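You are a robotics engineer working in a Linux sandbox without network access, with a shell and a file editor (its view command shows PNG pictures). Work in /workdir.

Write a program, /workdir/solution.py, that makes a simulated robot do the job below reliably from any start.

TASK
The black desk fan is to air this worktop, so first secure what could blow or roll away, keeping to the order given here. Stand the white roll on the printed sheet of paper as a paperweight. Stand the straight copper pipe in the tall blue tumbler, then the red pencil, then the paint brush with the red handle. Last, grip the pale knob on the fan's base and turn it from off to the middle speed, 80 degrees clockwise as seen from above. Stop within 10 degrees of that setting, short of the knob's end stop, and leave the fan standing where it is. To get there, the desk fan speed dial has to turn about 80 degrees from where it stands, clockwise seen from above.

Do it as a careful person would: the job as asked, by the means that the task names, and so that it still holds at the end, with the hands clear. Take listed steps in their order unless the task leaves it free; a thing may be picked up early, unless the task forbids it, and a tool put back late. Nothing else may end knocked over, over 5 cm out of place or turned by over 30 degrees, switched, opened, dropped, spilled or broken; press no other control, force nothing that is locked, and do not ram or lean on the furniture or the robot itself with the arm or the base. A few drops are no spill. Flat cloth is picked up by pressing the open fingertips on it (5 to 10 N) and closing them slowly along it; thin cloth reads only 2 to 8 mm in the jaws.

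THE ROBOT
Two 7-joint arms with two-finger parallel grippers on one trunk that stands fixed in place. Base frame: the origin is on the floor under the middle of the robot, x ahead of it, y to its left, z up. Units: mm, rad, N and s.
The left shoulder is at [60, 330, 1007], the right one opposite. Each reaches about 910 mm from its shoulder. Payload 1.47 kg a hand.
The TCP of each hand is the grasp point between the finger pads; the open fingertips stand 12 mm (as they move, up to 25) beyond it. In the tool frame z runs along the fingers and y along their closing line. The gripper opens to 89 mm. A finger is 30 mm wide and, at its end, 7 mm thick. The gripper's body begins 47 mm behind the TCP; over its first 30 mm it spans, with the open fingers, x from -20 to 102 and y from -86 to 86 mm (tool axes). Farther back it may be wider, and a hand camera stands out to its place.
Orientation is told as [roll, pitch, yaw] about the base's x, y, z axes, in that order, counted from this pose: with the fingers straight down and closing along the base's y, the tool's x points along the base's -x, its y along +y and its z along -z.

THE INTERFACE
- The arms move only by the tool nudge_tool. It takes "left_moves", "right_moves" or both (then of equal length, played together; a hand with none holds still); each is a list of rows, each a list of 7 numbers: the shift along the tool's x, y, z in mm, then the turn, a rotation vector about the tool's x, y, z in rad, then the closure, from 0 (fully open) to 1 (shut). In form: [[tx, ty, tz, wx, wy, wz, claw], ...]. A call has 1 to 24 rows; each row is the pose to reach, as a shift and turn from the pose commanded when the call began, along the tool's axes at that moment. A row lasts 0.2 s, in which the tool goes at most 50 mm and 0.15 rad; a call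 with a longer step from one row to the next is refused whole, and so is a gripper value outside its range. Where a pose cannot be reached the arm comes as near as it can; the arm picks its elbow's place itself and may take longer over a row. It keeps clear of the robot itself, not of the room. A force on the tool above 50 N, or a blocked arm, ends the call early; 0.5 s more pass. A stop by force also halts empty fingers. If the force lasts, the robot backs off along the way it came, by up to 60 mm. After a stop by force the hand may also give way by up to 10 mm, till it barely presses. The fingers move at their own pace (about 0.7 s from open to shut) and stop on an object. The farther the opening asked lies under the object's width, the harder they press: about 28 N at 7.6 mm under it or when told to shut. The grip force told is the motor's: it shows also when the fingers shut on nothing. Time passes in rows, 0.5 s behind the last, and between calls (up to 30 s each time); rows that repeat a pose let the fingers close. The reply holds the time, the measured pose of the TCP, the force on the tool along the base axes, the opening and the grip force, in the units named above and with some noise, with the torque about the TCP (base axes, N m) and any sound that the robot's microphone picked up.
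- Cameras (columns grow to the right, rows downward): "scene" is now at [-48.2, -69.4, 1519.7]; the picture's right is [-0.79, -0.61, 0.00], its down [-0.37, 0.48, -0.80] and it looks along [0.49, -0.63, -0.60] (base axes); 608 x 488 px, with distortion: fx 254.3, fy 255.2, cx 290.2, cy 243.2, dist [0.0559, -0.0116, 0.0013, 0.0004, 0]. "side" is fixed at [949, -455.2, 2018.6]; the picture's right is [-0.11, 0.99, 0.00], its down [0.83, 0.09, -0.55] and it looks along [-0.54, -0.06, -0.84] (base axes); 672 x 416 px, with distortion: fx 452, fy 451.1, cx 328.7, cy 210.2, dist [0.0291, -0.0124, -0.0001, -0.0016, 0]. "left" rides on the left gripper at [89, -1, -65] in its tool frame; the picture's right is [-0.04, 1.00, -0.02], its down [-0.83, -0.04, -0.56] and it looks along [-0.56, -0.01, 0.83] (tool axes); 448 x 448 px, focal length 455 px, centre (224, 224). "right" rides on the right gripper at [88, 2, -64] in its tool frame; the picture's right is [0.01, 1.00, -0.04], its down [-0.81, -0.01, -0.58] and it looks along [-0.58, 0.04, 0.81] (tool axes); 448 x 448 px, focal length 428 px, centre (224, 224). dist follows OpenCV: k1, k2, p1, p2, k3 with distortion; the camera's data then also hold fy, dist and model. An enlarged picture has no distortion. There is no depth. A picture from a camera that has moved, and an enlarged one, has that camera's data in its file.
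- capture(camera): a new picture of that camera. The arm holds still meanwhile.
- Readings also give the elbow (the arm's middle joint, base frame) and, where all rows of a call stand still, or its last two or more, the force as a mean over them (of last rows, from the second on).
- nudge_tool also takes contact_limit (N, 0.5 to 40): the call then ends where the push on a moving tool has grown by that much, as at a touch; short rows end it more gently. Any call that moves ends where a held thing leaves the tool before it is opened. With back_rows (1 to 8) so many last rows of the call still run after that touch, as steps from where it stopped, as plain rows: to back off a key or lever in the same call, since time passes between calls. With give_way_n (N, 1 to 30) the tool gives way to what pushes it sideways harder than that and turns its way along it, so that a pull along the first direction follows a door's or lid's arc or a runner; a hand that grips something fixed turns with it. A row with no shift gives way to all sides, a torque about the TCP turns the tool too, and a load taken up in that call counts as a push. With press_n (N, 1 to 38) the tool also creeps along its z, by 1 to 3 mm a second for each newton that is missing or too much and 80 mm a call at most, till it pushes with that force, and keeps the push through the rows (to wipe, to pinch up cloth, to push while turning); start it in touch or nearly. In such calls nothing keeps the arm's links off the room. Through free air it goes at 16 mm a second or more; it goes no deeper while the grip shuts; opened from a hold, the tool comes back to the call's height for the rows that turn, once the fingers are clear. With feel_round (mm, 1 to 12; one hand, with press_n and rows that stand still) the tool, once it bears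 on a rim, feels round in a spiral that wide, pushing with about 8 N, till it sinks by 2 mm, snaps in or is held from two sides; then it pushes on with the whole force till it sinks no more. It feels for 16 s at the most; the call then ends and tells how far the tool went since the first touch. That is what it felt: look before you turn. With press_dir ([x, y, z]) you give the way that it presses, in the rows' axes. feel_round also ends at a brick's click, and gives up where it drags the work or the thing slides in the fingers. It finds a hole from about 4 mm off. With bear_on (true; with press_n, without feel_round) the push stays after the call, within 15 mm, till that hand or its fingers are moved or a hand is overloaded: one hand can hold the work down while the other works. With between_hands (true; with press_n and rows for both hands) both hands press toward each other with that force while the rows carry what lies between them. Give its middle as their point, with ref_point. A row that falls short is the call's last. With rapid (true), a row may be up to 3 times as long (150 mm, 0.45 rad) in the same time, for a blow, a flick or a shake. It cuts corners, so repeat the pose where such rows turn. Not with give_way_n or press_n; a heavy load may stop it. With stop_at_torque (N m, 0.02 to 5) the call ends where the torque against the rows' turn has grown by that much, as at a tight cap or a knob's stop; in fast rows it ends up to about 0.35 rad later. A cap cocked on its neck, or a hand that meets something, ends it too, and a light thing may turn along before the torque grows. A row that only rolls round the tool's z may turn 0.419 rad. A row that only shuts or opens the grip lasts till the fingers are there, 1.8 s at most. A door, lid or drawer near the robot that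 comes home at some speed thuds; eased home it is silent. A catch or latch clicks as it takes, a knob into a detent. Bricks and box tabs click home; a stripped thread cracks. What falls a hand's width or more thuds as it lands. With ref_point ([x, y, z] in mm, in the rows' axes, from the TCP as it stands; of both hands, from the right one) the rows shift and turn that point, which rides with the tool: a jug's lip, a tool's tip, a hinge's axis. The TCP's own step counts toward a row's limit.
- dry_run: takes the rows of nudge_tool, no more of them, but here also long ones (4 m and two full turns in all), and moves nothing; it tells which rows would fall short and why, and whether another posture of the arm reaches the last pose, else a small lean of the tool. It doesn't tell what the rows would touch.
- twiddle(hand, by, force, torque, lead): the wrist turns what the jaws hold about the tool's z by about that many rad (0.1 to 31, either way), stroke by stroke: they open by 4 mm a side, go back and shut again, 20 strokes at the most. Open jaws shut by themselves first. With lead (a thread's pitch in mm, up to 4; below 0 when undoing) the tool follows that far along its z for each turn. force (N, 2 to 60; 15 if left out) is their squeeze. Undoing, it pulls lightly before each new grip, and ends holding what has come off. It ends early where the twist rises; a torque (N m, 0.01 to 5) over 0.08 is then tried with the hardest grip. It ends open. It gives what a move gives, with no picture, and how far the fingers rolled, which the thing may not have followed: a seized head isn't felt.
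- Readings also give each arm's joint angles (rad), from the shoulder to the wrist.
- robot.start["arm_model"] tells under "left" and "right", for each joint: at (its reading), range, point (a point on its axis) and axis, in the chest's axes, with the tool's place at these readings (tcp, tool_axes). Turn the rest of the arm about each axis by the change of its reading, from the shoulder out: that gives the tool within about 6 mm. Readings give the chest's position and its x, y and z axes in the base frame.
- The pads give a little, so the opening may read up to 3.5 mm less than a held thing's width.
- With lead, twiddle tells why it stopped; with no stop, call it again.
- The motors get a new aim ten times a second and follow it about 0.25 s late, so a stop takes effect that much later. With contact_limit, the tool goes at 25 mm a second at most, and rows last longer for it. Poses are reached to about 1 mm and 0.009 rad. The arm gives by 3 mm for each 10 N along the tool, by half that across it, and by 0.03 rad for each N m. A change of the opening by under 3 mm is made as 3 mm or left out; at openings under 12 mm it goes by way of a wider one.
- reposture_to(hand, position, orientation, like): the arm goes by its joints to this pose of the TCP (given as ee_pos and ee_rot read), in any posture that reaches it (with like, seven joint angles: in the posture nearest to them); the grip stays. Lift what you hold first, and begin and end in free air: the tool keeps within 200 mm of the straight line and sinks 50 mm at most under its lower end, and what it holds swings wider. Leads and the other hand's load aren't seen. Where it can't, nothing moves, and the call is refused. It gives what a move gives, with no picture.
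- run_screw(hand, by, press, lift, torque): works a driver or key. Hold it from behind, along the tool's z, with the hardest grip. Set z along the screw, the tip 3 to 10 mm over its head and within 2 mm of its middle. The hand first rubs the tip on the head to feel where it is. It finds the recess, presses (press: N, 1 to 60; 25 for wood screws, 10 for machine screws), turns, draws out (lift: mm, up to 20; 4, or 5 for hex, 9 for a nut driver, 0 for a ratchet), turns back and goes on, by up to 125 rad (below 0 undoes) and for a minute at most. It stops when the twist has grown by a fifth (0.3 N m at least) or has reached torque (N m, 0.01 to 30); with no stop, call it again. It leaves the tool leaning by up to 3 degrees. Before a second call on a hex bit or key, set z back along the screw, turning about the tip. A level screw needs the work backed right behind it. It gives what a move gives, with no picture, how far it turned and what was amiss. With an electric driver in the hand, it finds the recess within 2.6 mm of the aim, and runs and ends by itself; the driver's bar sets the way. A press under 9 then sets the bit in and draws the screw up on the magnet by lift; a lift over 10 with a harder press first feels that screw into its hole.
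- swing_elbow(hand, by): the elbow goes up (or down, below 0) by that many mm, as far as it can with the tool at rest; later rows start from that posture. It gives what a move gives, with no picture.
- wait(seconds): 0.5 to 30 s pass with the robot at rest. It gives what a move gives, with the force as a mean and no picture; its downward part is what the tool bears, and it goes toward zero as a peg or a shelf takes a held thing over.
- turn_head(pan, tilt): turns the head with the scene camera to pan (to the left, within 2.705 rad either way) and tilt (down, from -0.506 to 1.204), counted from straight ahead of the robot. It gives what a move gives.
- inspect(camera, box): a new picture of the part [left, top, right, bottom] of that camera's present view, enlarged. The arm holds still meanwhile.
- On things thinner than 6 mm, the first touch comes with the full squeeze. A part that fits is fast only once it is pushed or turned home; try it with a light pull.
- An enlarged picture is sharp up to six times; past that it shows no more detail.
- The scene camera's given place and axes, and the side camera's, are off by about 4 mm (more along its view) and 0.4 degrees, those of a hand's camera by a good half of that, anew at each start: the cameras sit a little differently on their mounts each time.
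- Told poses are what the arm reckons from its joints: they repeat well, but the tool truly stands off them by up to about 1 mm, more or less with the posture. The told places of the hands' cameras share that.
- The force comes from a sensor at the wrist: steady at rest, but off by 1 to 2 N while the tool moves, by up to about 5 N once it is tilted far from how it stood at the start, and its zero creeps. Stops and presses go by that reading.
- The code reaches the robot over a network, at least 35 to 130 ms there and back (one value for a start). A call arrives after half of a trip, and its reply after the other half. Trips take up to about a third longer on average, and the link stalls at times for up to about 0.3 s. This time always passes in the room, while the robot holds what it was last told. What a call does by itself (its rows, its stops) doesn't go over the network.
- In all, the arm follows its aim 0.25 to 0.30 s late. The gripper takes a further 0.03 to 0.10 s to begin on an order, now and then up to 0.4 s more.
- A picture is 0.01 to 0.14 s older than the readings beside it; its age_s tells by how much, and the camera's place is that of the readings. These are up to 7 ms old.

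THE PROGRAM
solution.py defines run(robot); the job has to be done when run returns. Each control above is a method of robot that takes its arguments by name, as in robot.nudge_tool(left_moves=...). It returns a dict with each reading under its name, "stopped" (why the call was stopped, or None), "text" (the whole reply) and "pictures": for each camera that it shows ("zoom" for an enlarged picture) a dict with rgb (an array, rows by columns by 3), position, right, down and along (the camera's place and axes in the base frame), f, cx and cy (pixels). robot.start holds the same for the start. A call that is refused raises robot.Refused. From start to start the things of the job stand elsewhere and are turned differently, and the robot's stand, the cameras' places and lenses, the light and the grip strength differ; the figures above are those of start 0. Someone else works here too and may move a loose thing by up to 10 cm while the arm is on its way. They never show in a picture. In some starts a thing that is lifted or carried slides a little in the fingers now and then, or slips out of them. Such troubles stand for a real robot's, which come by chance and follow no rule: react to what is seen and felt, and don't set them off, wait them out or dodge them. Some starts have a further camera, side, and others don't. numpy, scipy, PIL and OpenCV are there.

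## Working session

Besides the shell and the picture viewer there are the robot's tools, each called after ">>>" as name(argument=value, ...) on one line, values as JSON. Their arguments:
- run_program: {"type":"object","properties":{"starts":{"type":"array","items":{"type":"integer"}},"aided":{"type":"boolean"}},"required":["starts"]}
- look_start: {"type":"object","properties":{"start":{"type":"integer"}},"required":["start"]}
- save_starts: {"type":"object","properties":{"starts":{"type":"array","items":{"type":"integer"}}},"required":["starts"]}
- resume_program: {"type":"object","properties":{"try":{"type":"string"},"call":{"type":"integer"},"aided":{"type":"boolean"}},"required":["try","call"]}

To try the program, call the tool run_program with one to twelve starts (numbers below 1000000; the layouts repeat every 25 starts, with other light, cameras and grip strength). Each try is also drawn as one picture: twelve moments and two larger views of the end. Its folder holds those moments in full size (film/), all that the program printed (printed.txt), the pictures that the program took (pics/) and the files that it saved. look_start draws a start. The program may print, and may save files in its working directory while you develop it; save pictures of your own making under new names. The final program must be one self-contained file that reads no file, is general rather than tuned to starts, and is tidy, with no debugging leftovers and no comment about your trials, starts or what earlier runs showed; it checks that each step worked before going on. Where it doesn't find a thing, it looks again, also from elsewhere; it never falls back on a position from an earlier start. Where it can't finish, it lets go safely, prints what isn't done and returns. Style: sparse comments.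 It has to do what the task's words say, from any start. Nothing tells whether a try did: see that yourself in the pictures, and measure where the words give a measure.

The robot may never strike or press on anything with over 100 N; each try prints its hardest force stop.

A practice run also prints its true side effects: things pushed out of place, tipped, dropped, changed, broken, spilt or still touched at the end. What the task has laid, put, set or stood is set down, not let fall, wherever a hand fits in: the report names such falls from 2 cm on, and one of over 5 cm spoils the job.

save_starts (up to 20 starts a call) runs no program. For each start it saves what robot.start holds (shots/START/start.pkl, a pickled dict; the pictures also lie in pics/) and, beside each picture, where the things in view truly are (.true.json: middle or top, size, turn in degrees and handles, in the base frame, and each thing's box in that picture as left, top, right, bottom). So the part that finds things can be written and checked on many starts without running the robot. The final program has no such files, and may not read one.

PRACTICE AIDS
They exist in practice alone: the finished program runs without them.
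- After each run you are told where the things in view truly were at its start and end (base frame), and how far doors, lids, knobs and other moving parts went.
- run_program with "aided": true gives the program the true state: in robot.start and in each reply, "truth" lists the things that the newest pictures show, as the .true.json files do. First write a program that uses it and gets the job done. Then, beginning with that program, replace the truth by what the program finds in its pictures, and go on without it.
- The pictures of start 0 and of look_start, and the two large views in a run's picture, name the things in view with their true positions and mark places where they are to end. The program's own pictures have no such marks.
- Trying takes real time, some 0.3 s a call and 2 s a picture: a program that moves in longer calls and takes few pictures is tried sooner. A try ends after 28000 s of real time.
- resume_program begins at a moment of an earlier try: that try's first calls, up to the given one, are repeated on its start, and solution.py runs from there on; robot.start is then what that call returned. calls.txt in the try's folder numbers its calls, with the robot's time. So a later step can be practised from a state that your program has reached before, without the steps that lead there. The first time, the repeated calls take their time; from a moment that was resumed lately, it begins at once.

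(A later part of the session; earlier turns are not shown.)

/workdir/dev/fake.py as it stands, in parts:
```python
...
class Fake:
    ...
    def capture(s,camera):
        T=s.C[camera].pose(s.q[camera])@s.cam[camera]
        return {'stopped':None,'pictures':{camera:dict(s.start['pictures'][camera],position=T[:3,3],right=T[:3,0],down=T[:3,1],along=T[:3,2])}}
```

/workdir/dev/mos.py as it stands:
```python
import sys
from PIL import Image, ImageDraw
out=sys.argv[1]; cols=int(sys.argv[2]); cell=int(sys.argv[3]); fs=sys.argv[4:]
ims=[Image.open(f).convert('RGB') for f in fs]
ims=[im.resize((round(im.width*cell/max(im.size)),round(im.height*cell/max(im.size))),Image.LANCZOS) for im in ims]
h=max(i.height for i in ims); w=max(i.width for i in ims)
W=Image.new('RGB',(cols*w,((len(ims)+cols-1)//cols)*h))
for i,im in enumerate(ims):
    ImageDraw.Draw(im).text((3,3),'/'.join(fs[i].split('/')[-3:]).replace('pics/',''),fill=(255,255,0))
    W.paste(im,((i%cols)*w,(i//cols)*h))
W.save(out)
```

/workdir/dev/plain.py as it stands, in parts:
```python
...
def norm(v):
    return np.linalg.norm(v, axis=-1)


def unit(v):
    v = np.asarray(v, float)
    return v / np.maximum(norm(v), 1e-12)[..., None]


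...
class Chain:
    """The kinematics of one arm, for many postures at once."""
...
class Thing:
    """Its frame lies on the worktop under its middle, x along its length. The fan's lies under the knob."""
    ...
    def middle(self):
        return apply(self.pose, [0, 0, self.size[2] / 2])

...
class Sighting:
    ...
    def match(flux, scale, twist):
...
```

```bash
cd /workdir && cat > solution.py <<'E'
def run(robot):
    s=robot.start
    print({k:s[k] for k in('t','stopped','right_ee_pos','right_ee_rot','right_finger_gap','right_grip_force','right_joint angles')})
    print([t for t in robot.capture(camera='right').get('truth',[]) if 'pencil' in t['name']])
E
grep -h "left the tool" runs/*/log.txt | wc -l; grep -c "== grasp" runs/*/log.txt | awk -F: '{s+=$2} END {print s}'; cat dev/fake.py; cat dev/plain.py
```

```text
104
680
from common import *
import sol
from sol import *
class Fake:
    class Refused(Exception): pass
    def __init__(s,d):
        s.start=d; s.C={k:Chain(d,k) for k in SIDES}; s.q={k:np.array(d[k+'_joint angles']) for k in SIDES}; s.gap={k:88.7 for k in SIDES}; s.n=0; s.way=[]
        s.cam={k:np.linalg.inv(s.C[k].pose(s.q[k]))@pose_of(d['pictures'][k]['position'],np.c_[d['pictures'][k]['right'],d['pictures'][k]['down'],d['pictures'][k]['along']]) for k in SIDES}
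    def state(s):
        r={'stopped':None,'t':0,**{k+x:[0,0,0] for k in SIDES for x in ('_force','_moment')}}; s.n+=1
        for k in SIDES:
            T=s.C[k].pose(s.q[k]); r[k+'_ee_pos']=T[:3,3]; r[k+'_ee_rot']=Rotation.from_matrix(T[:3,:3]@FINGERS_DOWN).as_euler('xyz'); r[k+'_joint angles']=s.q[k]; r[k+'_finger_gap']=s.gap[k]
        return r
    def reposture_to(s,hand,position,orientation,like): s.way.append((hand,s.q[hand],np.array(like))); s.q[hand]=np.array(like); return s.state()
    def nudge_tool(s,**a):
        k='left' if 'left_moves' in a else 'right'; T=s.C[k].pose(s.q[k])
        for r in a[k+'_moves']: s.q[k]=s.C[k].solve([s.q[k]],T@pose_of(r[:3],turn(r[3:6])))[0][0]; s.gap[k]=89*(1-r[6])
        return s.state()
    def capture(s,camera):
        T=s.C[camera].pose(s.q[camera])@s.cam[camera]
        return {'stopped':None,'pictures':{camera:dict(s.start['pictures'][camera],position=T[:3,3],right=T[:3,0],down=T[:3,1],along=T[:3,2])}}
"""Weigh the sheet down, stand pipe, pencil and brush in the tumbler, then set the fan's knob.

Lengths are in mm, angles in rad; poses are 4 x 4 matrices in the base frame.
"""
from contextlib import contextmanager, suppress
from dataclasses import dataclass, replace
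from functools import partial
from itertools import product

import cv2
import numpy as np
from scipy import ndimage
from scipy.optimize import least_squares
from scipy.spatial.transform import Rotation

SIDES = ("left", "right")
FULL_GAP = 89.0
UP = np.array([0.0, 0.0, 1.0])
FINGERS_DOWN = np.diag([-1.0, 1.0, -1.0])
rad = np.radians


class Trouble(Exception):
    """A step did not work out."""


class NoWay(Trouble):
    """An arm cannot get where it should."""


class Missing(Trouble):
    """A thing was not found."""


class Refusal(Trouble):
    """The robot refused a call."""


# ---------------------------------------------------------------- geometry

def norm(v):
    return np.linalg.norm(v, axis=-1)


def unit(v):
    v = np.asarray(v, float)
    return v / np.maximum(norm(v), 1e-12)[..., None]


def turn(vector):
    return Rotation.from_rotvec(vector).as_matrix()


def turn_vector(matrix):
    return Rotation.from_matrix(matrix).as_rotvec()


def heading(angle):
    return np.stack([np.cos(angle), np.sin(angle), np.zeros_like(angle, float)], -1)


def bearing(v):
    return np.arctan2(v[..., 1], v[..., 0])


def wrapped(angle, period=2 * np.pi):
    return (angle + period / 2) % period - period / 2


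def pose_of(position, axes=np.eye(3)):
    pose = np.eye(4)
    pose[:3, :3], pose[:3, 3] = axes, position
    return pose


def apply(pose, points):
    return np.asarray(points, float) @ pose[:3, :3].T + pose[:3, 3]


def shifted(pose, by):
    return pose_of(by) @ pose


def turned_about(pose, point, vector):
    axes = turn(vector)
    return pose_of(point - axes @ point, axes) @ pose


def between(a, b, steps):
    """The poses that follow a on the straight way to b."""
    twist = turn_vector(b[:3, :3] @ a[:3, :3].T)
    return [pose_of(a[:3, 3] + (b[:3, 3] - a[:3, 3]) * k, turn(twist * k) @ a[:3, :3])
            for k in np.arange(1, steps + 1) / steps]


def tool_axes(azimuth, tilt, camera_up=False):
    """The fingers lean by tilt from straight down toward azimuth and close on a level line."""
    axes = turn(UP * azimuth) @ turn([0, -tilt, 0]) @ FINGERS_DOWN
    return axes @ np.diag([-1.0, -1.0, 1.0]) if camera_up else axes


def camera_pose(eye, target, roll=0.0):
    along = unit(target - eye)
    right = unit(np.cross(along, UP))
    return pose_of(eye, np.c_[right, np.cross(along, right), along] @ turn(UP * roll))


def roll_pitch_yaw(axes):
    turned = axes @ FINGERS_DOWN
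    yaw = bearing(turned[:, 0])
    rest = turn(-UP * yaw) @ turned
    return [float(np.arctan2(-rest[1, 2], rest[1, 1])), float(np.arctan2(-rest[2, 0], rest[0, 0])), float(yaw)]


def knuckle_angle(gap):
    return np.arcsin((gap / 2 - 9) / 55)


def tip_length(gap):
    """How far the fingertips stand beyond the TCP."""
    return 55 * np.cos(knuckle_angle(gap)) - 30


def box_distance(*outside):
    """Signed distance to a box, from how far a point lies outside it along each axis."""
    return np.sqrt(sum(np.maximum(d, 0) ** 2 for d in outside)) + np.minimum(np.maximum.reduce(outside), 0)


# ---------------------------------------------------------------- the robot's body

# Balls (link, x, y, z, radius) round the upright right arm, from its shoulder; the left is its mirror image.
ARM_BALLS = np.array([
    [0, 0, 0, -160, 58], [0, 0, 0, -80, 56], [0, 0, 0, 0, 62],
    [1, 0, 80, 0, 58], [1, 0, 82, 60, 56], [1, 0, 75, 115, 56], [1, 0, 0, 110, 56], [1, 0, 0, 170, 52],
    [2, 10, 0, 225, 52], [2, 52, 25, 293, 54], [2, 52, -25, 293, 52],
    [3, 52, -75, 293, 52], [3, 15, -80, 338, 48], [3, -25, -70, 385, 52], [3, -25, 0, 385, 52], [3, -25, 0, 440, 48],
    [4, -25, 0, 490, 48], [4, -25, -45, 540, 42], [4, -25, -68, 590, 40], [4, -25, -62, 635, 45],
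    [5, -25, 20, 635, 49], [5, -25, -20, 635, 45], [5, -65, 0, 630, 48], [5, -101, 0, 628, 48], [5, -101, 0, 675, 44],
], float)
TRUNK_BALLS = np.array([[-105, 0, z, 50] for z in range(800, 1450, 70)] + [[-105, 0, 1540, 135]], float)
ELBOW_BALLS = range(8, 20)
FINGER_BALLS = 16


def hand_balls(gap, camera):
    """Balls (x, y, z, radius) round the hand in the tool frame; those of the fingers come last."""
    half, tip, angle = gap / 2, tip_length(gap), knuckle_angle(gap) + 0.455
    middle = [[0, 0, -170, 44], [-40, 0, -114, 22], [-40, 0, -97, 22], [60, 0, -112, 14],
              [*apply(camera, [0, 0, -16]), 21]]
    paired = [[0, 45, -168, 14], [0, 12, -140, 40], [0, 22, -105, 36], [0, 28, -72, 29],
              [0, 35 + 47 * np.sin(angle), -91 + 47 * np.cos(angle), 12],
              [0, half + 26, tip - 63, 12], [0, half + 11, tip - 48, 11],
              [0, half + 7, tip - 32, 9], [0, half + 7, tip - 18, 9]]
    paired += [[x, half + 3.5, tip - back, 4] for x in (-12, 12) for back in (4, 20, 37)]
    return np.array(middle + [[x, s * y, z, r] for x, y, z, r in paired for s in (-1, 1)])


def ball_gaps(a, a_radii, b, b_radii):
    """For each posture, the least gap between two sets of balls."""
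    squares = (a ** 2).sum(-1)[..., None] + (b ** 2).sum(-1)[..., None, :] - 2 * a @ np.swapaxes(b, -1, -2)
    return (np.sqrt(np.maximum(squares, 0)) - a_radii[:, None] - b_radii).min((-1, -2))


class Chain:
    """The kinematics of one arm, for many postures at once."""

    def __init__(self, start, side):
        model = start["arm_model"][side]
        chest = pose_of(start["chest position"], np.array(start["chest axes"]).T)
        self.low, self.high = np.array(model["range"]).T
        self.points = apply(chest, model["point"])
        self.axes = unit(np.array(model["axis"]) @ chest[:3, :3].T)
        upright = self.links(-np.array([model["at"]]))[0]
        self.tool = upright[6] @ chest @ pose_of(model["tcp"], turn(turn_vector(np.array(model["tool_axes"]).T)))
        self.points = np.array([apply(link, p) for link, p in zip(upright, self.points)])
        self.axes = np.array([link[:3, :3] @ a for link, a in zip(upright, self.axes)])
        self.shoulder = self.points[1]
        self.sense = np.sign(self.axes[0, 2])

    def links(self, q):
        links = np.zeros((len(q), 7, 4, 4))
        axes = turn((q[:, :, None] * self.axes).reshape(-1, 3)).reshape(-1, 7, 3, 3)
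        links[..., :3, :3], links[..., 3, 3] = axes, 1
        links[..., :3, 3] = self.points - (axes @ self.points[:, :, None])[..., 0]
        for j in range(1, 7):
            links[:, j] = links[:, j - 1] @ links[:, j]
        return links

    def pose(self, q):
        poses = self.links(np.atleast_2d(q))[:, 6] @ self.tool
        return poses[0] if np.ndim(q) == 1 else poses

    def balls(self, q, on_tool):
        links = self.links(q)
        upright = np.r_[ARM_BALLS[:, 1:4] * [1, self.sense, 1] + self.shoulder, apply(self.tool, on_tool[:, :3])]
        owner = np.r_[ARM_BALLS[:, 0], np.full(len(on_tool), 6)]
        parts = [upright[owner == j] @ links[:, j, :3, :3].transpose(0, 2, 1) + links[:, j, None, :3, 3]
                 for j in range(7)]
        return np.concatenate(parts, 1), np.r_[ARM_BALLS[:, 4], on_tool[:, 3]]

    def step(self, q, goals):
        links = self.links(q)
        tool = links[:, 6] @ self.tool
        axes = (links[..., :3, :3] @ self.axes[:, :, None])[..., 0]
        points = (links[..., :3, :3] @ self.points[:, :, None])[..., 0] + links[..., :3, 3]
        rates = np.concatenate([np.cross(axes, tool[:, None, :3, 3] - points) / 300, axes], 2)
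        miss = np.c_[(goals[:, :3, 3] - tool[:, :3, 3]) / 300,
                     turn_vector(goals[:, :3, :3] @ tool[:, :3, :3].transpose(0, 2, 1))]
        change = (rates @ np.linalg.solve(rates.transpose(0, 2, 1) @ rates + 4e-4 * np.eye(6), miss[..., None]))[..., 0]
        change /= np.maximum(1, np.abs(change).max(1, keepdims=True) / 0.5)
        return np.clip(q + change, self.low + 0.04, self.high - 0.04), norm(miss) * 300

    def solve(self, q, goals, rounds=30):
        """Postures near q that reach the goals, and which of them do."""
        q, miss = np.array(q, float), np.full(len(q), np.inf)
        goals = np.broadcast_to(goals, (len(q), 4, 4))
        for _ in range(rounds):
            todo = miss > 0.3
            if not todo.any():
                break
            q[todo], miss[todo] = self.step(q[todo], goals[todo])
        return q, miss < 1.0

    def guesses(self, goals, rng):
        """Random elbow-up postures that face the goals."""
        wrist = goals[:, :3, 3] - 240 * goals[:, :3, 2] - self.shoulder
        q = rng.uniform([-0.5, 0, -0.9, 0.9, -2.8, -0.8, -2.8], [0.5, 1.1, 0.9, 1.9, 2.8, 1.6, 2.8], (len(goals), 7))
        cramped = norm(wrist[:, :2]) < 250
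        q[cramped, :4] = rng.uniform([-2.5, -1.2, -2.5, 1.8], [2.5, 1.6, 2.5, 2.9], (cramped.sum(), 4))
        q[:, 0] = wrapped(q[:, 0] + self.sense * bearing(wrist))
        return q

    def strain(self, q):
        """A cost for nearing a joint's limit or full stretch."""
        spare = np.minimum(q - self.low, self.high - q)
        return (np.maximum(0, 1 - spare / 0.35) ** 2).sum(-1) * 2 + np.maximum(0, 1 - (q[..., 3] - 0.5) / 0.35) ** 2


# ---------------------------------------------------------------- what is known of the worktop

ROUND = ("roll", "tumbler")
RODS = ("pipe", "pencil", "brush")
USUAL_SIZE = {"roll": [71, 71, 96], "sheet": [208, 147, 0.5], "tumbler": [73, 73, 180],
              "pipe": [120, 14, 14], "pencil": [126, 13, 7], "brush": [220, 51, 17]}
TUMBLER_WALL = 3.5
KNOB_SHARE = 0.081


@dataclass
class Thing:
    """Its frame lies on the worktop under its middle, x along its length. The fan's lies under the knob."""
    name: str
    pose: np.ndarray
    size: np.ndarray

    @property
    def foot(self):
        return self.pose[:3, 3]

    @property
    def middle(self):
        return apply(self.pose, [0, 0, self.size[2] / 2])

    @property
    def yaw(self):
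        return bearing(self.pose[:3, 0])

    @property
    def upright(self):
        return self.pose[2, 2] > 0.9

    def at(self, foot, yaw):
        return replace(self, pose=pose_of(foot, turn(UP * yaw)))

    def corners(self):
        if self.name in ROUND:
            ring = heading(np.linspace(0, 2 * np.pi, 40, endpoint=False)) / 2
        else:
            ring = np.array([[-1, -1, 0], [1, -1, 0], [1, 1, 0], [-1, 1, 0]]) / 2
        return apply(self.pose, np.r_[ring, ring + UP] * self.size)

    def footprint(self):
        return apply(self.pose, [[x, y, 0] for x, y in product(np.linspace(-0.5, 0.5, 7), (-0.4, 0.4))] * self.size)

    def balls(self):
        length, width, height = self.size
        if self.name in ROUND:
            centres = [[x * width / 5, y * width / 5, z * height] for x, y, z in product((-1, 1), (-1, 1), (0.25, 0.5, 0.8))]
            radii = np.full(len(centres), height / 4)
        else:
            radii = np.linspace(width / 2, height * 0.7, 8)
            centres = [[x, 0, height / 2] for x in np.linspace(radii[0] / 2 - length / 2, length / 2 - 6, 8)]
        return np.c_[apply(self.pose, centres), radii]

    def distance(self, points):
        x, y, z = np.moveaxis((points - self.foot) @ self.pose[:3, :3], -1, 0)
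        length, width, height = self.size
        if self.name == "fan":
            return fan_distance(x / height, y / height, z / height) * height
        if self.name == "knob":
            return box_distance(np.hypot(x, y) - 1.1 * width, z - height)
        if self.name == "tumbler":
            return box_distance(np.abs(np.hypot(x, y) - (width - TUMBLER_WALL) / 2) - TUMBLER_WALL / 2, z - height)
        if self.name == "roll":
            return box_distance(np.hypot(x, y) - width / 2, np.abs(z - height / 2) - height / 2)
        return box_distance(np.abs(x) - length / 2, np.abs(y) - width / 2, z - height)


def fan_distance(x, y, z):
    """Distance to base, column, motor and guard in units of the fan's height; the fan faces along x."""
    off_axis = np.hypot(y, z - 0.665)
    return np.minimum.reduce([
        box_distance(np.hypot(x + 0.16, y) - 0.26, z - 0.04),
        box_distance(np.hypot(x + 0.15, y) - 0.055, z - 0.6),
        box_distance(off_axis - 0.15, np.abs(x + 0.3) - 0.15),
        box_distance(off_axis - 0.335, np.abs(x + 0.07) - 0.02),
        box_distance(off_axis - 0.215, np.abs(x + 0.07)) - 0.11])


def knob_of(fan):
    """The knob's frame lies on its pedestal, x along its ridge."""
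    width = KNOB_SHARE * fan.size[2]
    return Thing("knob", shifted(fan.pose, 1.13 * width * UP), width * np.array([1, 1, 0.81]))


class Worktop:
    """A grid over the worktop: its extent, where it is bare, and the other things that stand on it."""
    CELL = 10.0

    def __init__(self, level, points, plain):
        self.origin = np.r_[points[:, :2].min(0) - 150, level]
        cells = np.round(self.cells(points)).astype(int)
        shape, flat = tuple(cells.max(0)[:2] + 15), np.abs(points[:, 2] - level) < 30

        def count(chosen):
            return np.bincount(np.ravel_multi_index(cells[chosen, :2].T, shape), minlength=np.prod(shape)).reshape(shape)

        heights = np.zeros(shape)
        np.maximum.at(heights, tuple(cells[:, :2].T), points[:, 2] - level)
        heights = ndimage.grey_opening(heights, 3)
        self.heights = heights * (heights > 50)
        self.seen = ndimage.binary_opening(ndimage.binary_closing(count(flat) > 0), iterations=2)
        self.littered = count(flat & ~plain) > 0.3 * count(flat)
< truncated lines 367-1448 >
...re = arm.picture()
    note_moves(arm.world, picture)
    return picture, sightings(picture, name, arm.world)


def sure(found):
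    return bool(found) and found[0].misfit < 1


def calibrate(arm, picture, thing):
    """Seen with the camera turned about, a thing seems to shift by twice the mount's error. Returns it corrected."""
    with suppress(NoWay):
        face([arm], thing.middle, thing.name, [thing.name], lambda camera: 6 * camera[:3, 0] @ picture.axes[:, 0])
        again, found = spot(arm, thing.name)
        if sure(found) and norm(found[0].thing.middle - thing.middle) < 25:
            first, second = [p.axes[:, :2] - np.outer(p.axes[:, 2], p.axes[2, :2]) / p.axes[2, 2] for p in (picture, again)]
            shift = found[0].thing.middle - thing.middle
            arm.mount_error = np.linalg.lstsq(np.r_[first - second, 0.4 * np.eye(2)], np.r_[shift, 0, 0], rcond=None)[0]
            return replace(thing, pose=shifted(thing.pose, first @ arm.mount_error))
    return thing


def sweep_targets(world, origin):
    """Points spread over the part of the worktop that the arms reach, the nearest to origin first."""
    points = world.worktop.points[::3, ::3].reshape(-1, 3)
    points, targets = points[(world.reach(points) < 900) & (world.inland(points) > 30)], []
    for point in sorted(points, key=lambda point: norm(point - origin)):
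        if all(norm(point - target) > 260 for target in targets):
            targets.append(point)
    return targets


def note_moves(world, picture):
    """Keep track of the things that stand in the arms' way."""
    for name in set(ROUND) & set(world.things):
        for sighting in sightings(picture, name, world)[:1]:
            if sighting.misfit < 0.75 and 20 < norm(sighting.thing.middle - world.things[name].middle) < 160:
                world.things[name] = sighting.thing


def find(body, name, pictures=None):
    """Look closely where the thing was last seen, from two sides, then all over, following up what looks like it.

    The pictures are added to the given list, and taken from elsewhere than those already in it.
    """
    world, pictures = body.world, [] if pictures is None else pictures
    last = world.things.get(name, world.things["fan"]).middle
    visited = [last] * (name in world.things)
    agenda = [(place, name) for place in visited * 2]

    def follow_up(found, at):
        for sighting in found[:8]:
            fresh = all(norm(sighting.thing.middle - place) > 30 for place in visited)
            if sighting.misfit < (4 if fresh else 1):
                visited.append(sighting.thing.middle)
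                agenda.insert(at if sighting.misfit < 2.5 else at + 2, (visited[-1], name))
                at += 1

    def repetition(camera):
        return sum(6 * max(0, 1 - norm(camera[:3, 3] - picture.eye) / 180) for picture in pictures)

    follow_up(world.leads.pop(name, []), len(agenda))
    agenda += [(target, "wide") for target in sweep_targets(world, last) * 2]
    for _ in range(MOST_LOOKS):
        if not agenda:
            break
        target, view = agenda.pop(0)
        with suppress(NoWay):
            arm = face(body.arms, target, view, [name, *RODS], repetition)
            picture, found = spot(arm, name, view == name)
            pictures.append(picture)
            if name == "roll" and not sure(found):
                found = trace_roll(pictures[-3:], world, body.rng)
            if view == name and sure(found):
                thing = found[0].thing if arm.mount_error is not None else calibrate(arm, picture, found[0].thing)
                world.things[name] = thing
                world.worktop.discount([thing])
                return thing
            follow_up(found, 0)
    raise Missing(f"the {name} is nowhere to be seen")


# ---------------------------------------------------------------- handling things

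KNOB_TURN = rad(80)
KNOB_TORQUE = 0.8
TRIES = 10


def check_place(arm, thing, least):
    """Glance at the thing. Where a close look has already cleared up a doubt, less of it need show."""
    doubts = sum(norm(place - thing.middle) < 12 for place in arm.world.doubted)
    if shown_share(arm.picture(), thing, granted=600) < least / 3 ** doubts:
        arm.world.doubted.append(thing.middle)
        raise Trouble(f"the {thing.name} is no longer where it was seen")


def grasp(pick):
    arm, thing, grip = pick.arm, pick.thing, pick.grip
    goal, hover = pick_way(grip.on(thing.pose))[:2]
    arm.go(pick.posture, grip.opening)
    check_place(arm, thing, 0.7)
    arm.move(hover)
    check_place(arm, thing, 0.6)
    with arm.leaving_by(hover):
        if thing.name in RODS:
            # Open fingers are shorter, so they touch down lower than they close.
            shorter = lowest_corner(goal[:3, :3], arm.gap) - lowest_corner(goal[:3, :3], grip.width)
            over = arm.lower(shifted(goal, -shorter * UP), 5)
            if over > 4:
                raise Trouble(f"a finger met something at the {thing.name}")
            arm.move(shifted(goal, (max(over, -2) + 1) * UP))
        elif arm.feel(goal) and arm.pose[2, 3] > goal[2, 3] + 6:
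            raise Trouble(f"a finger met the {thing.name}")
        arm.jaws(0)
        if abs(arm.gap - grip.width) > 0.25 * grip.width + 4:
            arm.jaws(grip.opening)
            raise Trouble(f"the jaws did not close on the {thing.name} as they should")
        arm.load = replace(arm.world.things.pop(thing.name), pose=np.linalg.inv(grip.pose))
    arm.check_load()


def set_down(arm, places, extras=0.0):
    if not places:
        raise NoWay(f"there is no room to put the {arm.load.name} down")
    opening = opening_for(arm.load)
    ways = [placing_way(place @ np.linalg.inv(arm.load.pose)) for place in places]
    *way_out, goal, hover = ways[arm.body.approach({arm: ways}, opening, extras=extras)[1]]
    with arm.leaving_by(hover, way_out[0]):
        arm.lower(goal, 7)
        arm.check_load()
        arm.jaws(opening)
        arm.forget_load()


def take(body, name):
    """Pick the thing up with a grip that gets it to its goal, putting it down in between where need be."""
    for _ in range(3):
        pick = plan_pick(body, find(body, name))
        grasp(pick)
        if pick.relay is None:
            return pick
        set_down(pick.arm, [pick.relay] * 4)
    raise Trouble(f"no grip on the {name} gets it to its place")


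def free_hands(body):
    """Put down what a hand still holds."""
    for arm in body.arms:
        if arm.load:
            arm.jaws(0)
            if arm.gap < EMPTY_GAP:
                arm.forget_load()
            else:
                set_down(arm, spare_places(body, arm.load))


def under_end(rod, seat, yaw, wider):
    """How much each point of the tumbler's floor lies under the rod's end."""
    off_end = (FLOOR * seat.tumbler.size) @ turn(UP * yaw) - seat.end
    return np.exp(-norm(off_end[:, :2] / (np.minimum(rod.size[:0:-1], 30) / 2 + wider)) ** 2)


def seating_cost(rod, seat, yaw, clutter):
    """A rod goes where the floor is bare, and close to the others while the brush is still to come."""
    under, around = [np.average(clutter, weights=under_end(rod, seat, yaw, wider)) for wider in (4, 20)]
    leaves_room = (rod.name != "brush") * (5 * around + 2 * seat.end[:2].any())
    return FALL_COST * seat.end[2] + 12 * under - leaves_room


def try_seat(arm, seat, yaw, most_short):
    """Lower the held rod toward the seat; tells whether it went far enough to be let go."""
    rod, tumbler, way = arm.load, seat.tumbler, seat_way(seat, yaw)
    arm.feel(*way[-2::-1])
    short = arm.pose[2, 3] - way[0][2, 3]
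    with arm.leaving_by(*[pose for pose in way if pose[2, 3] > arm.pose[2, 3]]):
        arm.check_load()
        if seat.end[2] + short > tumbler.size[2] - 25:
            raise Trouble(f"the {rod.name} met the tumbler's rim")
        if short > most_short or seat.end[2] + short > highest_release(rod, tumbler):
            return False
        check_place(arm, tumbler, 0.5)
        arm.jaws(release_gap(rod))
        arm.load = None
        if rod.size[0] > tumbler.size[2]:
            arm.world.things[rod.name] = Thing("block", tumbler.pose, np.r_[tumbler.size[:2], rod.size[0]] + 15)
        return True


def insert(pick, clutter):
    """Stand the held rod in the tumbler, beside what is there already."""
    arm, rod, things = pick.arm, pick.arm.load, pick.arm.world.things
    tumbler, seats = things["tumbler"], seats_for(arm, rod, pick.grip)
    options = list(product(seats, rad(range(0, 360, 20))))
    ways, costs = [seat_way(*option) for option in options], [seating_cost(rod, *option, clutter) for option in options]
    seat, yaw = options[arm.body.approach({arm: ways}, release_gap(rod), ["tumbler"], costs)[1]]
    try:
        for attempt in range(8):
            if try_seat(arm, seat, yaw, 15 + 9 * attempt):
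                return
            clutter = clutter + under_end(rod, seat, yaw, 0)
            others = [other for other in seats if other is not seat]
            seat = others[np.argmin([seating_cost(rod, other, yaw, clutter) for other in others])]
        raise Trouble(f"the {rod.name} does not go down into the tumbler")
    except Trouble:
        # The tumbler may have been moved, so the rod is put aside well clear of it.
        with arm.world.keeping_off(tumbler, [160, 160, 0]):
            free_hands(arm.body)
        raise


def approach_knob(body, angle, opening):
    """Bring a hand before the knob for the longest part of the turn that it can manage."""
    for part in (angle, angle / 2, angle / 3):
        ways = knob_ways(body.world.things["knob"], part)
        with suppress(NoWay):
            arm, k = body.approach(dict.fromkeys(body.arms, ways), opening, ["knob"])
            return arm, ways[k][-2], part
    raise Trouble("no arm can turn the knob")


def stroke(body, angle):
    """Grip the knob and turn it clockwise by at most the angle; returns how far the hand turned."""
    knob = body.world.things["knob"]
    opening = knob.size[0] + 20
    arm, grip, part = approach_knob(body, angle, opening)
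    try:
        if arm.feel(grip):
            raise Trouble("a finger met the fan")
        arm.jaws(0)
        if abs(arm.gap - knob.size[0]) > 7:
            raise Trouble("the jaws did not close on the knob")
        start = arm.pose
        arc = [turned_about(start, knob.foot, -UP * step) for step in np.linspace(0, part, int(abs(part) / 0.065) + 2)[1:]]
        arm.follow(arc, stop_at_torque=KNOB_TORQUE, contact_limit=15)
        return -turn_vector(arm.pose[:3, :3] @ start[:3, :3].T)[2]
    finally:
        arm.jaws(opening)
        arm.line(off_knob(arm.pose), pace=15)


# ---------------------------------------------------------------- the job

class Job:
    def __init__(self, robot):
        self.body = Body(robot)
        self.world = self.body.world
        self.before = {}
        self.handled = set()
        self.knob_off = None

    def get_ready(self):
        if self.world.level is None:
            for arm in self.body.arms:
                arm.rise()
        survey(self.body)
        feel_level(self.body)

    def weigh_sheet_down(self):
        if "roll" in self.handled:
            find(self.body, "roll")
        find(self.body, "sheet")
        self.handled.add("roll")
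        arm = take(self.body, "roll").arm
        set_down(arm, *sheet_places(self.world, arm.load))
        roll, sheet = find(self.body, "roll"), find(self.body, "sheet")
        off_middle = np.abs(apply(np.linalg.inv(sheet.pose), roll.foot))
        if not roll.upright or (off_middle > (sheet.size - roll.size) / 2)[:2].any():
            raise Trouble("the roll does not stand on the sheet")

    def look_inside(self):
        pictures = []
        tumbler = find(self.body, "tumbler", pictures)
        return max(pictures, key=lambda picture: unit(picture.eye - tumbler.foot)[2]), tumbler

    def stand_in_tumbler(self, name):
        inside = self.look_inside()
        before = self.before.setdefault(name, mouth_view(*inside))
        try:
            pick = take(self.body, name)
        except Missing:
            if name in self.handled or shows_more(before, mouth_view(*inside)):
                return
            raise
        insert(pick, floor_clutter(*inside))
        self.handled.add(name)
        if not shows_more(before, mouth_view(*self.look_inside())):
            raise Trouble(f"the {name} does not show in the tumbler")

    def ridge_bearing(self):
        """Look at the knob from several sides till two views agree."""
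        pictures, knobs = [], []
        for _ in range(5):
            knob = find(self.body, "knob", pictures)
            for other in knobs:
                apart = wrapped(other.yaw - knob.yaw, np.pi)
                if abs(apart) < rad(4) and norm(other.foot - knob.foot) < 10:
                    fan = replace(self.world.things["fan"], size=np.full(3, knob.size[0] / KNOB_SHARE))
                    fan = fan.at([*(knob.foot + other.foot)[:2] / 2, self.world.level], fan.yaw)
                    self.world.things.update(fan=fan, knob=knob_of(fan))
                    return knob.yaw + apart / 2
            knobs.append(knob)
        raise Trouble("the knob's setting cannot be read")

    def set_knob(self):
        for _ in range(4):
            ridge = self.ridge_bearing()
            self.knob_off = ridge if self.knob_off is None else self.knob_off
            left = wrapped(ridge - self.knob_off + KNOB_TURN - rad(20), np.pi) + rad(20)
            if abs(left) < rad(5):
                return
            for _ in range(5):
                if abs(left) > rad(2):
                    left -= stroke(self.body, left)
        raise Trouble("the knob does not stay at the middle speed")

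    def persist(self, step):
        """Whatever goes wrong, the step starts over with empty hands and a new look."""
        for tries_left in reversed(range(TRIES)):
            try:
                free_hands(self.body)
                return step()
            except Exception as trouble:
                if isinstance(trouble, Missing) or not tries_left:
                    raise

    def run(self):
        steps = [("find the worktop", self.get_ready), ("stand the roll on the sheet", self.weigh_sheet_down),
                 *[(f"stand the {name} in the tumbler", partial(self.stand_in_tumbler, name)) for name in RODS],
                 ("turn the knob to the middle speed", self.set_knob)]
        try:
            while steps:
                self.persist(steps[0][1])
                steps.pop(0)
        except Exception as trouble:
            print(f"Stopped because {trouble}. Not done: {', '.join(title for title, _ in steps)}.")
        for arm in self.body.arms:
            try:
                self.persist(arm.park)
            except Exception as trouble:
                print(f"The {arm.side} arm is not drawn back, because {trouble}.")


def run(robot):
    Job(robot).run()
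```

>>> resume_program(try="057_start556", call=223, aided=true)

```text
start 556: the program ran to its end; ended at 332 s after 1 calls; force stops 0; side effects: pencil is still touched; picture: runs/059_start556/film.png
truly, at the start (base frame, mm): masking film roll middle [692.0, -634.0, 970.0], turned -61.0 degrees; delivery note middle [447.0, -887.0, 922.0], its own corners [[481.0, -759.0, 922.0], [338.0, -813.0, 922.0], [413.0, -1015.0, 922.0], [556.0, -962.0, 922.0]], 100% lying open; copper pipe offcut middle [397.0, -577.0, 929.0], turned -53.0 degrees; tall tumbler middle [260.0, -686.0, 1015.0], turned 4.0 degrees; carpenters pencil middle [428.0, -453.0, 926.0], turned 7.0 degrees; paint brush middle [604.0, -694.0, 931.0], turned -43.0 degrees; desk fan speed dial middle [96.0, -872.0, 971.0], turned to 0.0 degrees (shut 0.0, open 120.0); desk fan vanes middle [94.0, -902.0, 1195.0], turned to 0.0 degrees (shut 0.0, open 180.0); desk fan middle [92.0, -944.0, 1127.0], turned 177.0 degrees
truly, at the end (base frame, mm): masking film roll middle [447.0, -888.0, 971.0], turned 174.0 degrees; delivery note middle [447.0, -887.0, 922.0], its own corners [[480.0, -759.0, 922.0], [337.0, -813.0, 922.0], [413.0, -1015.0, 922.0], [556.0, -962.0, 922.0]], 100% lying open; copper pipe offcut middle [259.0, -698.0, 988.0], turned 88.0 degrees; tall tumbler middle [260.0, -686.0, 1015.0], turned 4.0 degrees; carpenters pencil middle [427.0, -453.0, 981.0], turned 7.0 degrees; paint brush middle [604.0, -694.0, 931.0], turned -43.0 degrees; desk fan speed dial middle [96.0, -872.0, 971.0], turned to 0.0 degrees (shut 0.0, open 120.0); drink shaker middle [655.0, -469.0, 1008.0], turned 141.0 degrees; drink shaker lid middle [655.0, -469.0, 1125.0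], turned 141.0 degrees
truly, parts that move: desk fan speed dial turns from 0 (shut) to 120 (open) degrees: 0 at the start, 0 to 0 on the way, 0 at the end; desk fan vanes turns from 0 (shut) to 180 (open) degrees: 0 at the start, 0 to 0 on the way, 0 at the end
{'t': 332.3, 'stopped': None, 'right_ee_pos': [367.1, -460.1, 1006.9], 'right_ee_rot': [0.004, 0.524, -3.017], 'right_finger_gap': 13.7, 'right_grip_force': 27.9, 'right_joint angles': [-1.208, -0.953, 0.471, 2.705, 0.904, 1.162, -1.297]}
[{'name': 'carpenters pencil', 'centre': [427.0, -453.0, 981.0], 'size': [130.0, 13.0, 7.0], 'yaw': 7.0, 'tilt': 0, 'foot_top_z': [977.0, 985.0]}]
```

```bash
cd /workdir && dev/build.sh >/dev/null && cat dev/build.sh && cat > dev/t80.py <<'E'
from fake import *
import glob,re
rows=[]
for f in sorted(glob.glob('/workdir/runs/0[2-5]*/log.txt')):
    run=f.split('/')[-2]
    if run[:3] not in('023','024','034','036','037','038','039','055','056'): continue
    L=open(f).read().split('\n'); idx=[i for i,l in enumerate(L) if 'left the tool' in l]
    if not idx: continue
    D=pickle.load(open(f[:-3]+'pkl','rb'))
    if len(D)<4: continue
    C={c[0]:c for c in D[3]}
    for i in idx:
        n=int(L[i].split()[0]); c=C[n]
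        if not c[3]: continue
        side,name,pose,size=c[3][0]; ch=Chain(D[0],side); T=ch.pose(np.array(c[2][side][0])); T0=ch.pose(np.array(C[n-1][2][side][0])) if C[n-1][2][side][0] else T
        th=Thing(name,T@pose,size); th0=Thing(name,T0@pose,size)
        m=next((l for l in L[i:] if l.startswith(f"== find ['{name}']")),None)
        if not m: print(run,n,name,'not found'); continue
        p=np.array(re.search(r"\] \[(.*?)\]",m).group(1).split(),float)
        g=max(k for k in range(i) if L[k].startswith('== grasp') or 'jaws' in L[k]); t0=float(next(L[k] for k in range(g,0,-1) if re.match(r'  \d+ t',L[k])).split()[1][1:])
        d=p-th.middle; u=unit((th.middle-T[:3,3])*[1,1,0])
        rows.append((name,run,n,c[1][:5],round(float(L[i].split()[1][1:])-t0,1),int(th0.middle[2]-p[2]),int(-d[2]),int(norm(d[:2])),int(norm((p-th0.middle)[:2])),int(d@u)))
for name in('pipe','pencil','brush','roll'):
    r=[x for x in rows if x[0]==name]; print(name,len(r))
    print('  t',sorted(x[4] for x in r)); print('  h',sorted(x[6] for x in r)); print('  d',sorted(min(x[7],x[8]) for x in r)); print('  along',sorted(x[9] for x in r))
E
cd dev && python t80.py
```

```text
#!/bin/bash
cd /workdir; out=${OUT:-solution.py}; : > $out; first=1
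for f in src/*.py "$@"; do [ $first = 1 ] || printf '\n\n' >> $out; first=0; cat $f >> $out; done
cp $out dev/sol.py 2>/dev/null; python3 -m py_compile $outTraceback (most recent call last):
  File "/workdir/dev/t80.py", line 13, in <module>
    n=int(L[i].split()[0]); c=C[n]
ValueError: invalid literal for int() with base 10: '!!'
```

```bash
cd /workdir/dev && sed -i "s/if 'left the tool' in l\]/if 'left the tool' in l and 'STOP' in l]/" t80.py && python t80.py
```

```text
pipe 0
  t []
  h []
  d []
  along []
pencil 6
  t [1.5, 2.1, 2.8, 3.1, 4.1, 19.7]
  h [55, 104, 134, 134, 198, 237]
  d [3, 12, 33, 43, 52, 92]
  along [-82, -51, -44, -9, -4, 6]
brush 7
  t [1.3, 1.5, 2.0, 2.5, 2.9, 3.9, 5.3]
  h [41, 48, 48, 65, 103, 117, 165]
  d [1, 4, 6, 7, 21, 35, 79]
  along [-79, -36, -21, -4, -1, 2, 13]
roll 6
  t [1.9, 2.0, 2.5, 2.9, 3.2, 4.8]
  h [73, 96, 100, 108, 123, 127]
  d [7, 14, 18, 43, 61, 158]
  along [-14, -11, -1, 16, 24, 56]
```

```bash
cd /workdir && ls runs/057_start555/pics/*.png | tail -12 | xargs python dev/mos.py /tmp/m.png 6 250; ls runs/057_start555/film; awk '$2>360 && $2<450' runs/057_start555/calls.txt | awk '{printf "%s:%s ", $1,substr($4,1,3)}'
```

```text
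00_0s.png
01_24s.png
02_46s.png
03_78s.png
04_104s.png
05_137s.png
06_170s.png
07_214s.png
08_267s.png
09_333s.png
10_413s.png
11_489s.png
234:nud 235:nud 236:nud 237:cap 238:nud 239:nud 240:rep 241:rep 242:rep 243:nud 244:cap 245:rep 246:rep 247:rep 248:rep 249:rep 250:rep 251:rep 252:ins 253:rep 254:rep 255:rep 256:rep 257:rep 258:rep 259:rep 260:rep 261:ins 262:rep 263:rep 264:rep 265:rep 266:rep 267:rep 268:rep 269:rep 270:rep 271:rep 272:nud 273:rep 274:rep 275:rep 276:rep 277:rep 278:rep 279:rep 280:rep 281:rep 282:nud 283:nud 284:nud 285:nud 
```

View /tmp/m.png

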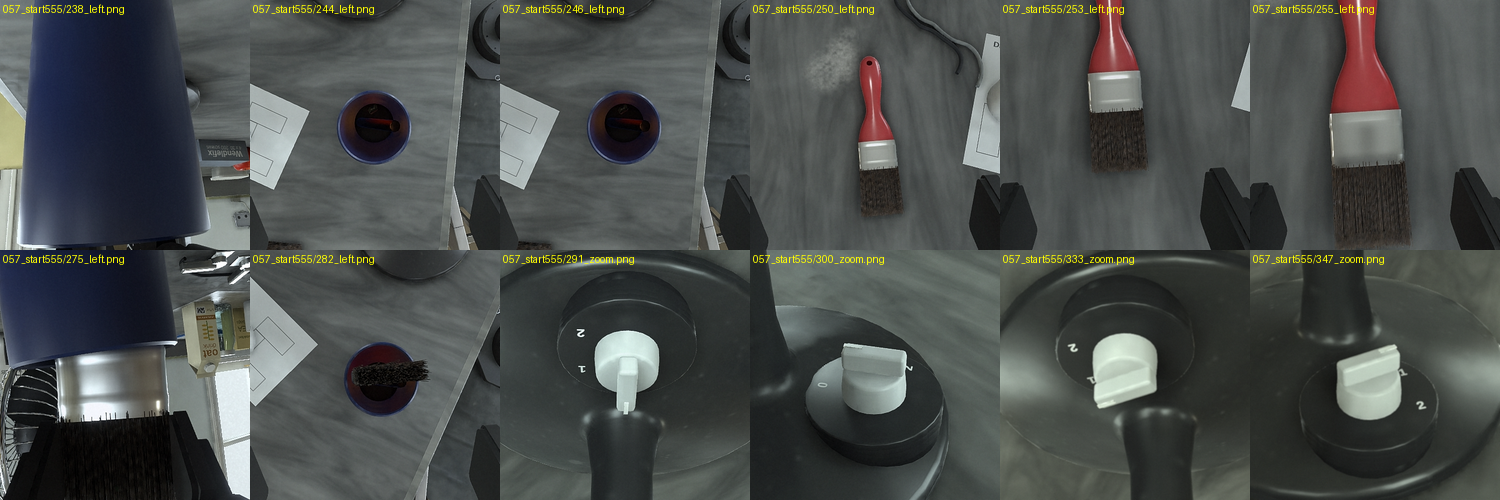

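```bash
cd /workdir && grep -h "== differ" runs/0{36,37,38,39,55,56}*/log.txt | awk '{print $3}' | sort -n | tr '\n' ' ' | cut -c1-700; echo; grep -n "^MOUTH\|^FLOOR\|^DISC" -B1 -A1 src/f_vision.py; sed -n 1,60p dev/common.py
```

```text
0.23 0.28 0.3 0.31 0.34 0.35 0.35 0.35 0.36 0.37 0.38 0.38 0.39 0.39 0.4 0.41 0.42 0.42 0.42 0.42 0.42 0.43 0.43 0.44 0.44 0.44 0.45 0.45 0.45 0.45 0.46 0.46 0.47 0.47 0.48 0.48 0.48 0.49 0.49 0.5 0.51 0.51 0.52 0.52 0.52 0.53 0.53 0.54 0.54 0.54 0.55 0.55 0.56 0.56 0.57 0.57 0.57 0.57 0.58 0.59 0.61 0.61 0.61 0.61 0.62 0.62 0.63 0.63 0.63 0.64 0.64 0.64 0.64 0.64 0.64 0.65 0.65 0.65 0.66 0.66 0.66 0.67 0.68 0.68 0.68 0.68 0.69 0.7 0.7 0.7 0.7 0.71 0.71 0.71 0.72 0.72 0.72 0.73 0.74 0.74 0.74 0.74 0.74 0.74 0.74 0.74 0.75 0.75 0.76 0.76 0.76 0.76 0.76 0.76 0.77 0.77 0.77 0.77 0.77 0.77 0.78 0.78 0.78 0.79 0.79 0.79 0.79 0.79 0.8 0.8 0.81 0.81 0.81 0.82 0.83 0.83 0.84 0.84 0.84 0.84 0.85 0.85

5-ROLL_HOLE = 0.44
6:MOUTH = np.array([[x, y, 1] for x, y in product(np.linspace(-0.36, 0.36, 19), repeat=2) if np.hypot(x, y) < 0.37])
7:FLOOR = MOUTH * [0.88, 0.88, 0.03]
8-
import sys,pickle,json,glob,os,time; sys.path.insert(0,'/workdir/dev')
import numpy as np
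np.set_printoptions(precision=2,suppress=True,linewidth=170)
def shot(s):
    d=pickle.load(open(f'/workdir/shots/{s}/start.pkl','rb')); T={}
    for f in glob.glob(f'/workdir/shots/{s}/pics/*.true.json'):
        for t in json.load(open(f))['things']: T[t['name']]=t
    return d,T
SHOTS=sorted(int(s) for s in os.listdir('/workdir/shots'))
NAMES={'roll':'masking film roll','sheet':'delivery note','pipe':'copper pipe offcut','tumbler':'tall tumbler','pencil':'carpenters pencil','brush':'paint brush','knob':'desk fan speed dial'}
def survey_log(path):
    import sol
    st,L=pickle.load(open(path,'rb'))[:2]; P=[]; T={t['name']:t for t in st.get('truth',[])}
    for side,rd,data,hid in L:
        p=sol.Picture(data); p.hidden=hid; p.side=side; p.rd=rd; P.append(p)
        T.update({t['name']:t for t in rd.get('truth',[])})
    return st,P,T
def true_things(T):
    import sol
    z=T['tall tumbler']['foot_top_z'][0] if 'tall tumbler' in T else T['paint brush']['foot_top_z'][0]; out={}
    for k,n in NAMES.items():
        if n not in T: continue
        t=T[n]; c=np.array([*t['centre'][:2],z])
        if k=='sheet':
            C=np.array(t['own_corners']); e=C[2]-C[1]; size=[sol.norm(e),sol.norm(C[1]-C[0]),0.5]; yaw=sol.bearing(e)
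        elif k=='knob':
            s=(t['centre'][2]-z)/47; c[2]=t['pivot'][2]; size=[29*s,29*s,22*s]; yaw=0
        else: size=t['size']; yaw=np.radians(t['yaw'])+(np.pi if k=='brush' else 0)
        out[k]=sol.Thing(k,sol.pose_of(c,sol.turn(sol.UP*yaw)),np.array(size,float))
    return z,out
```

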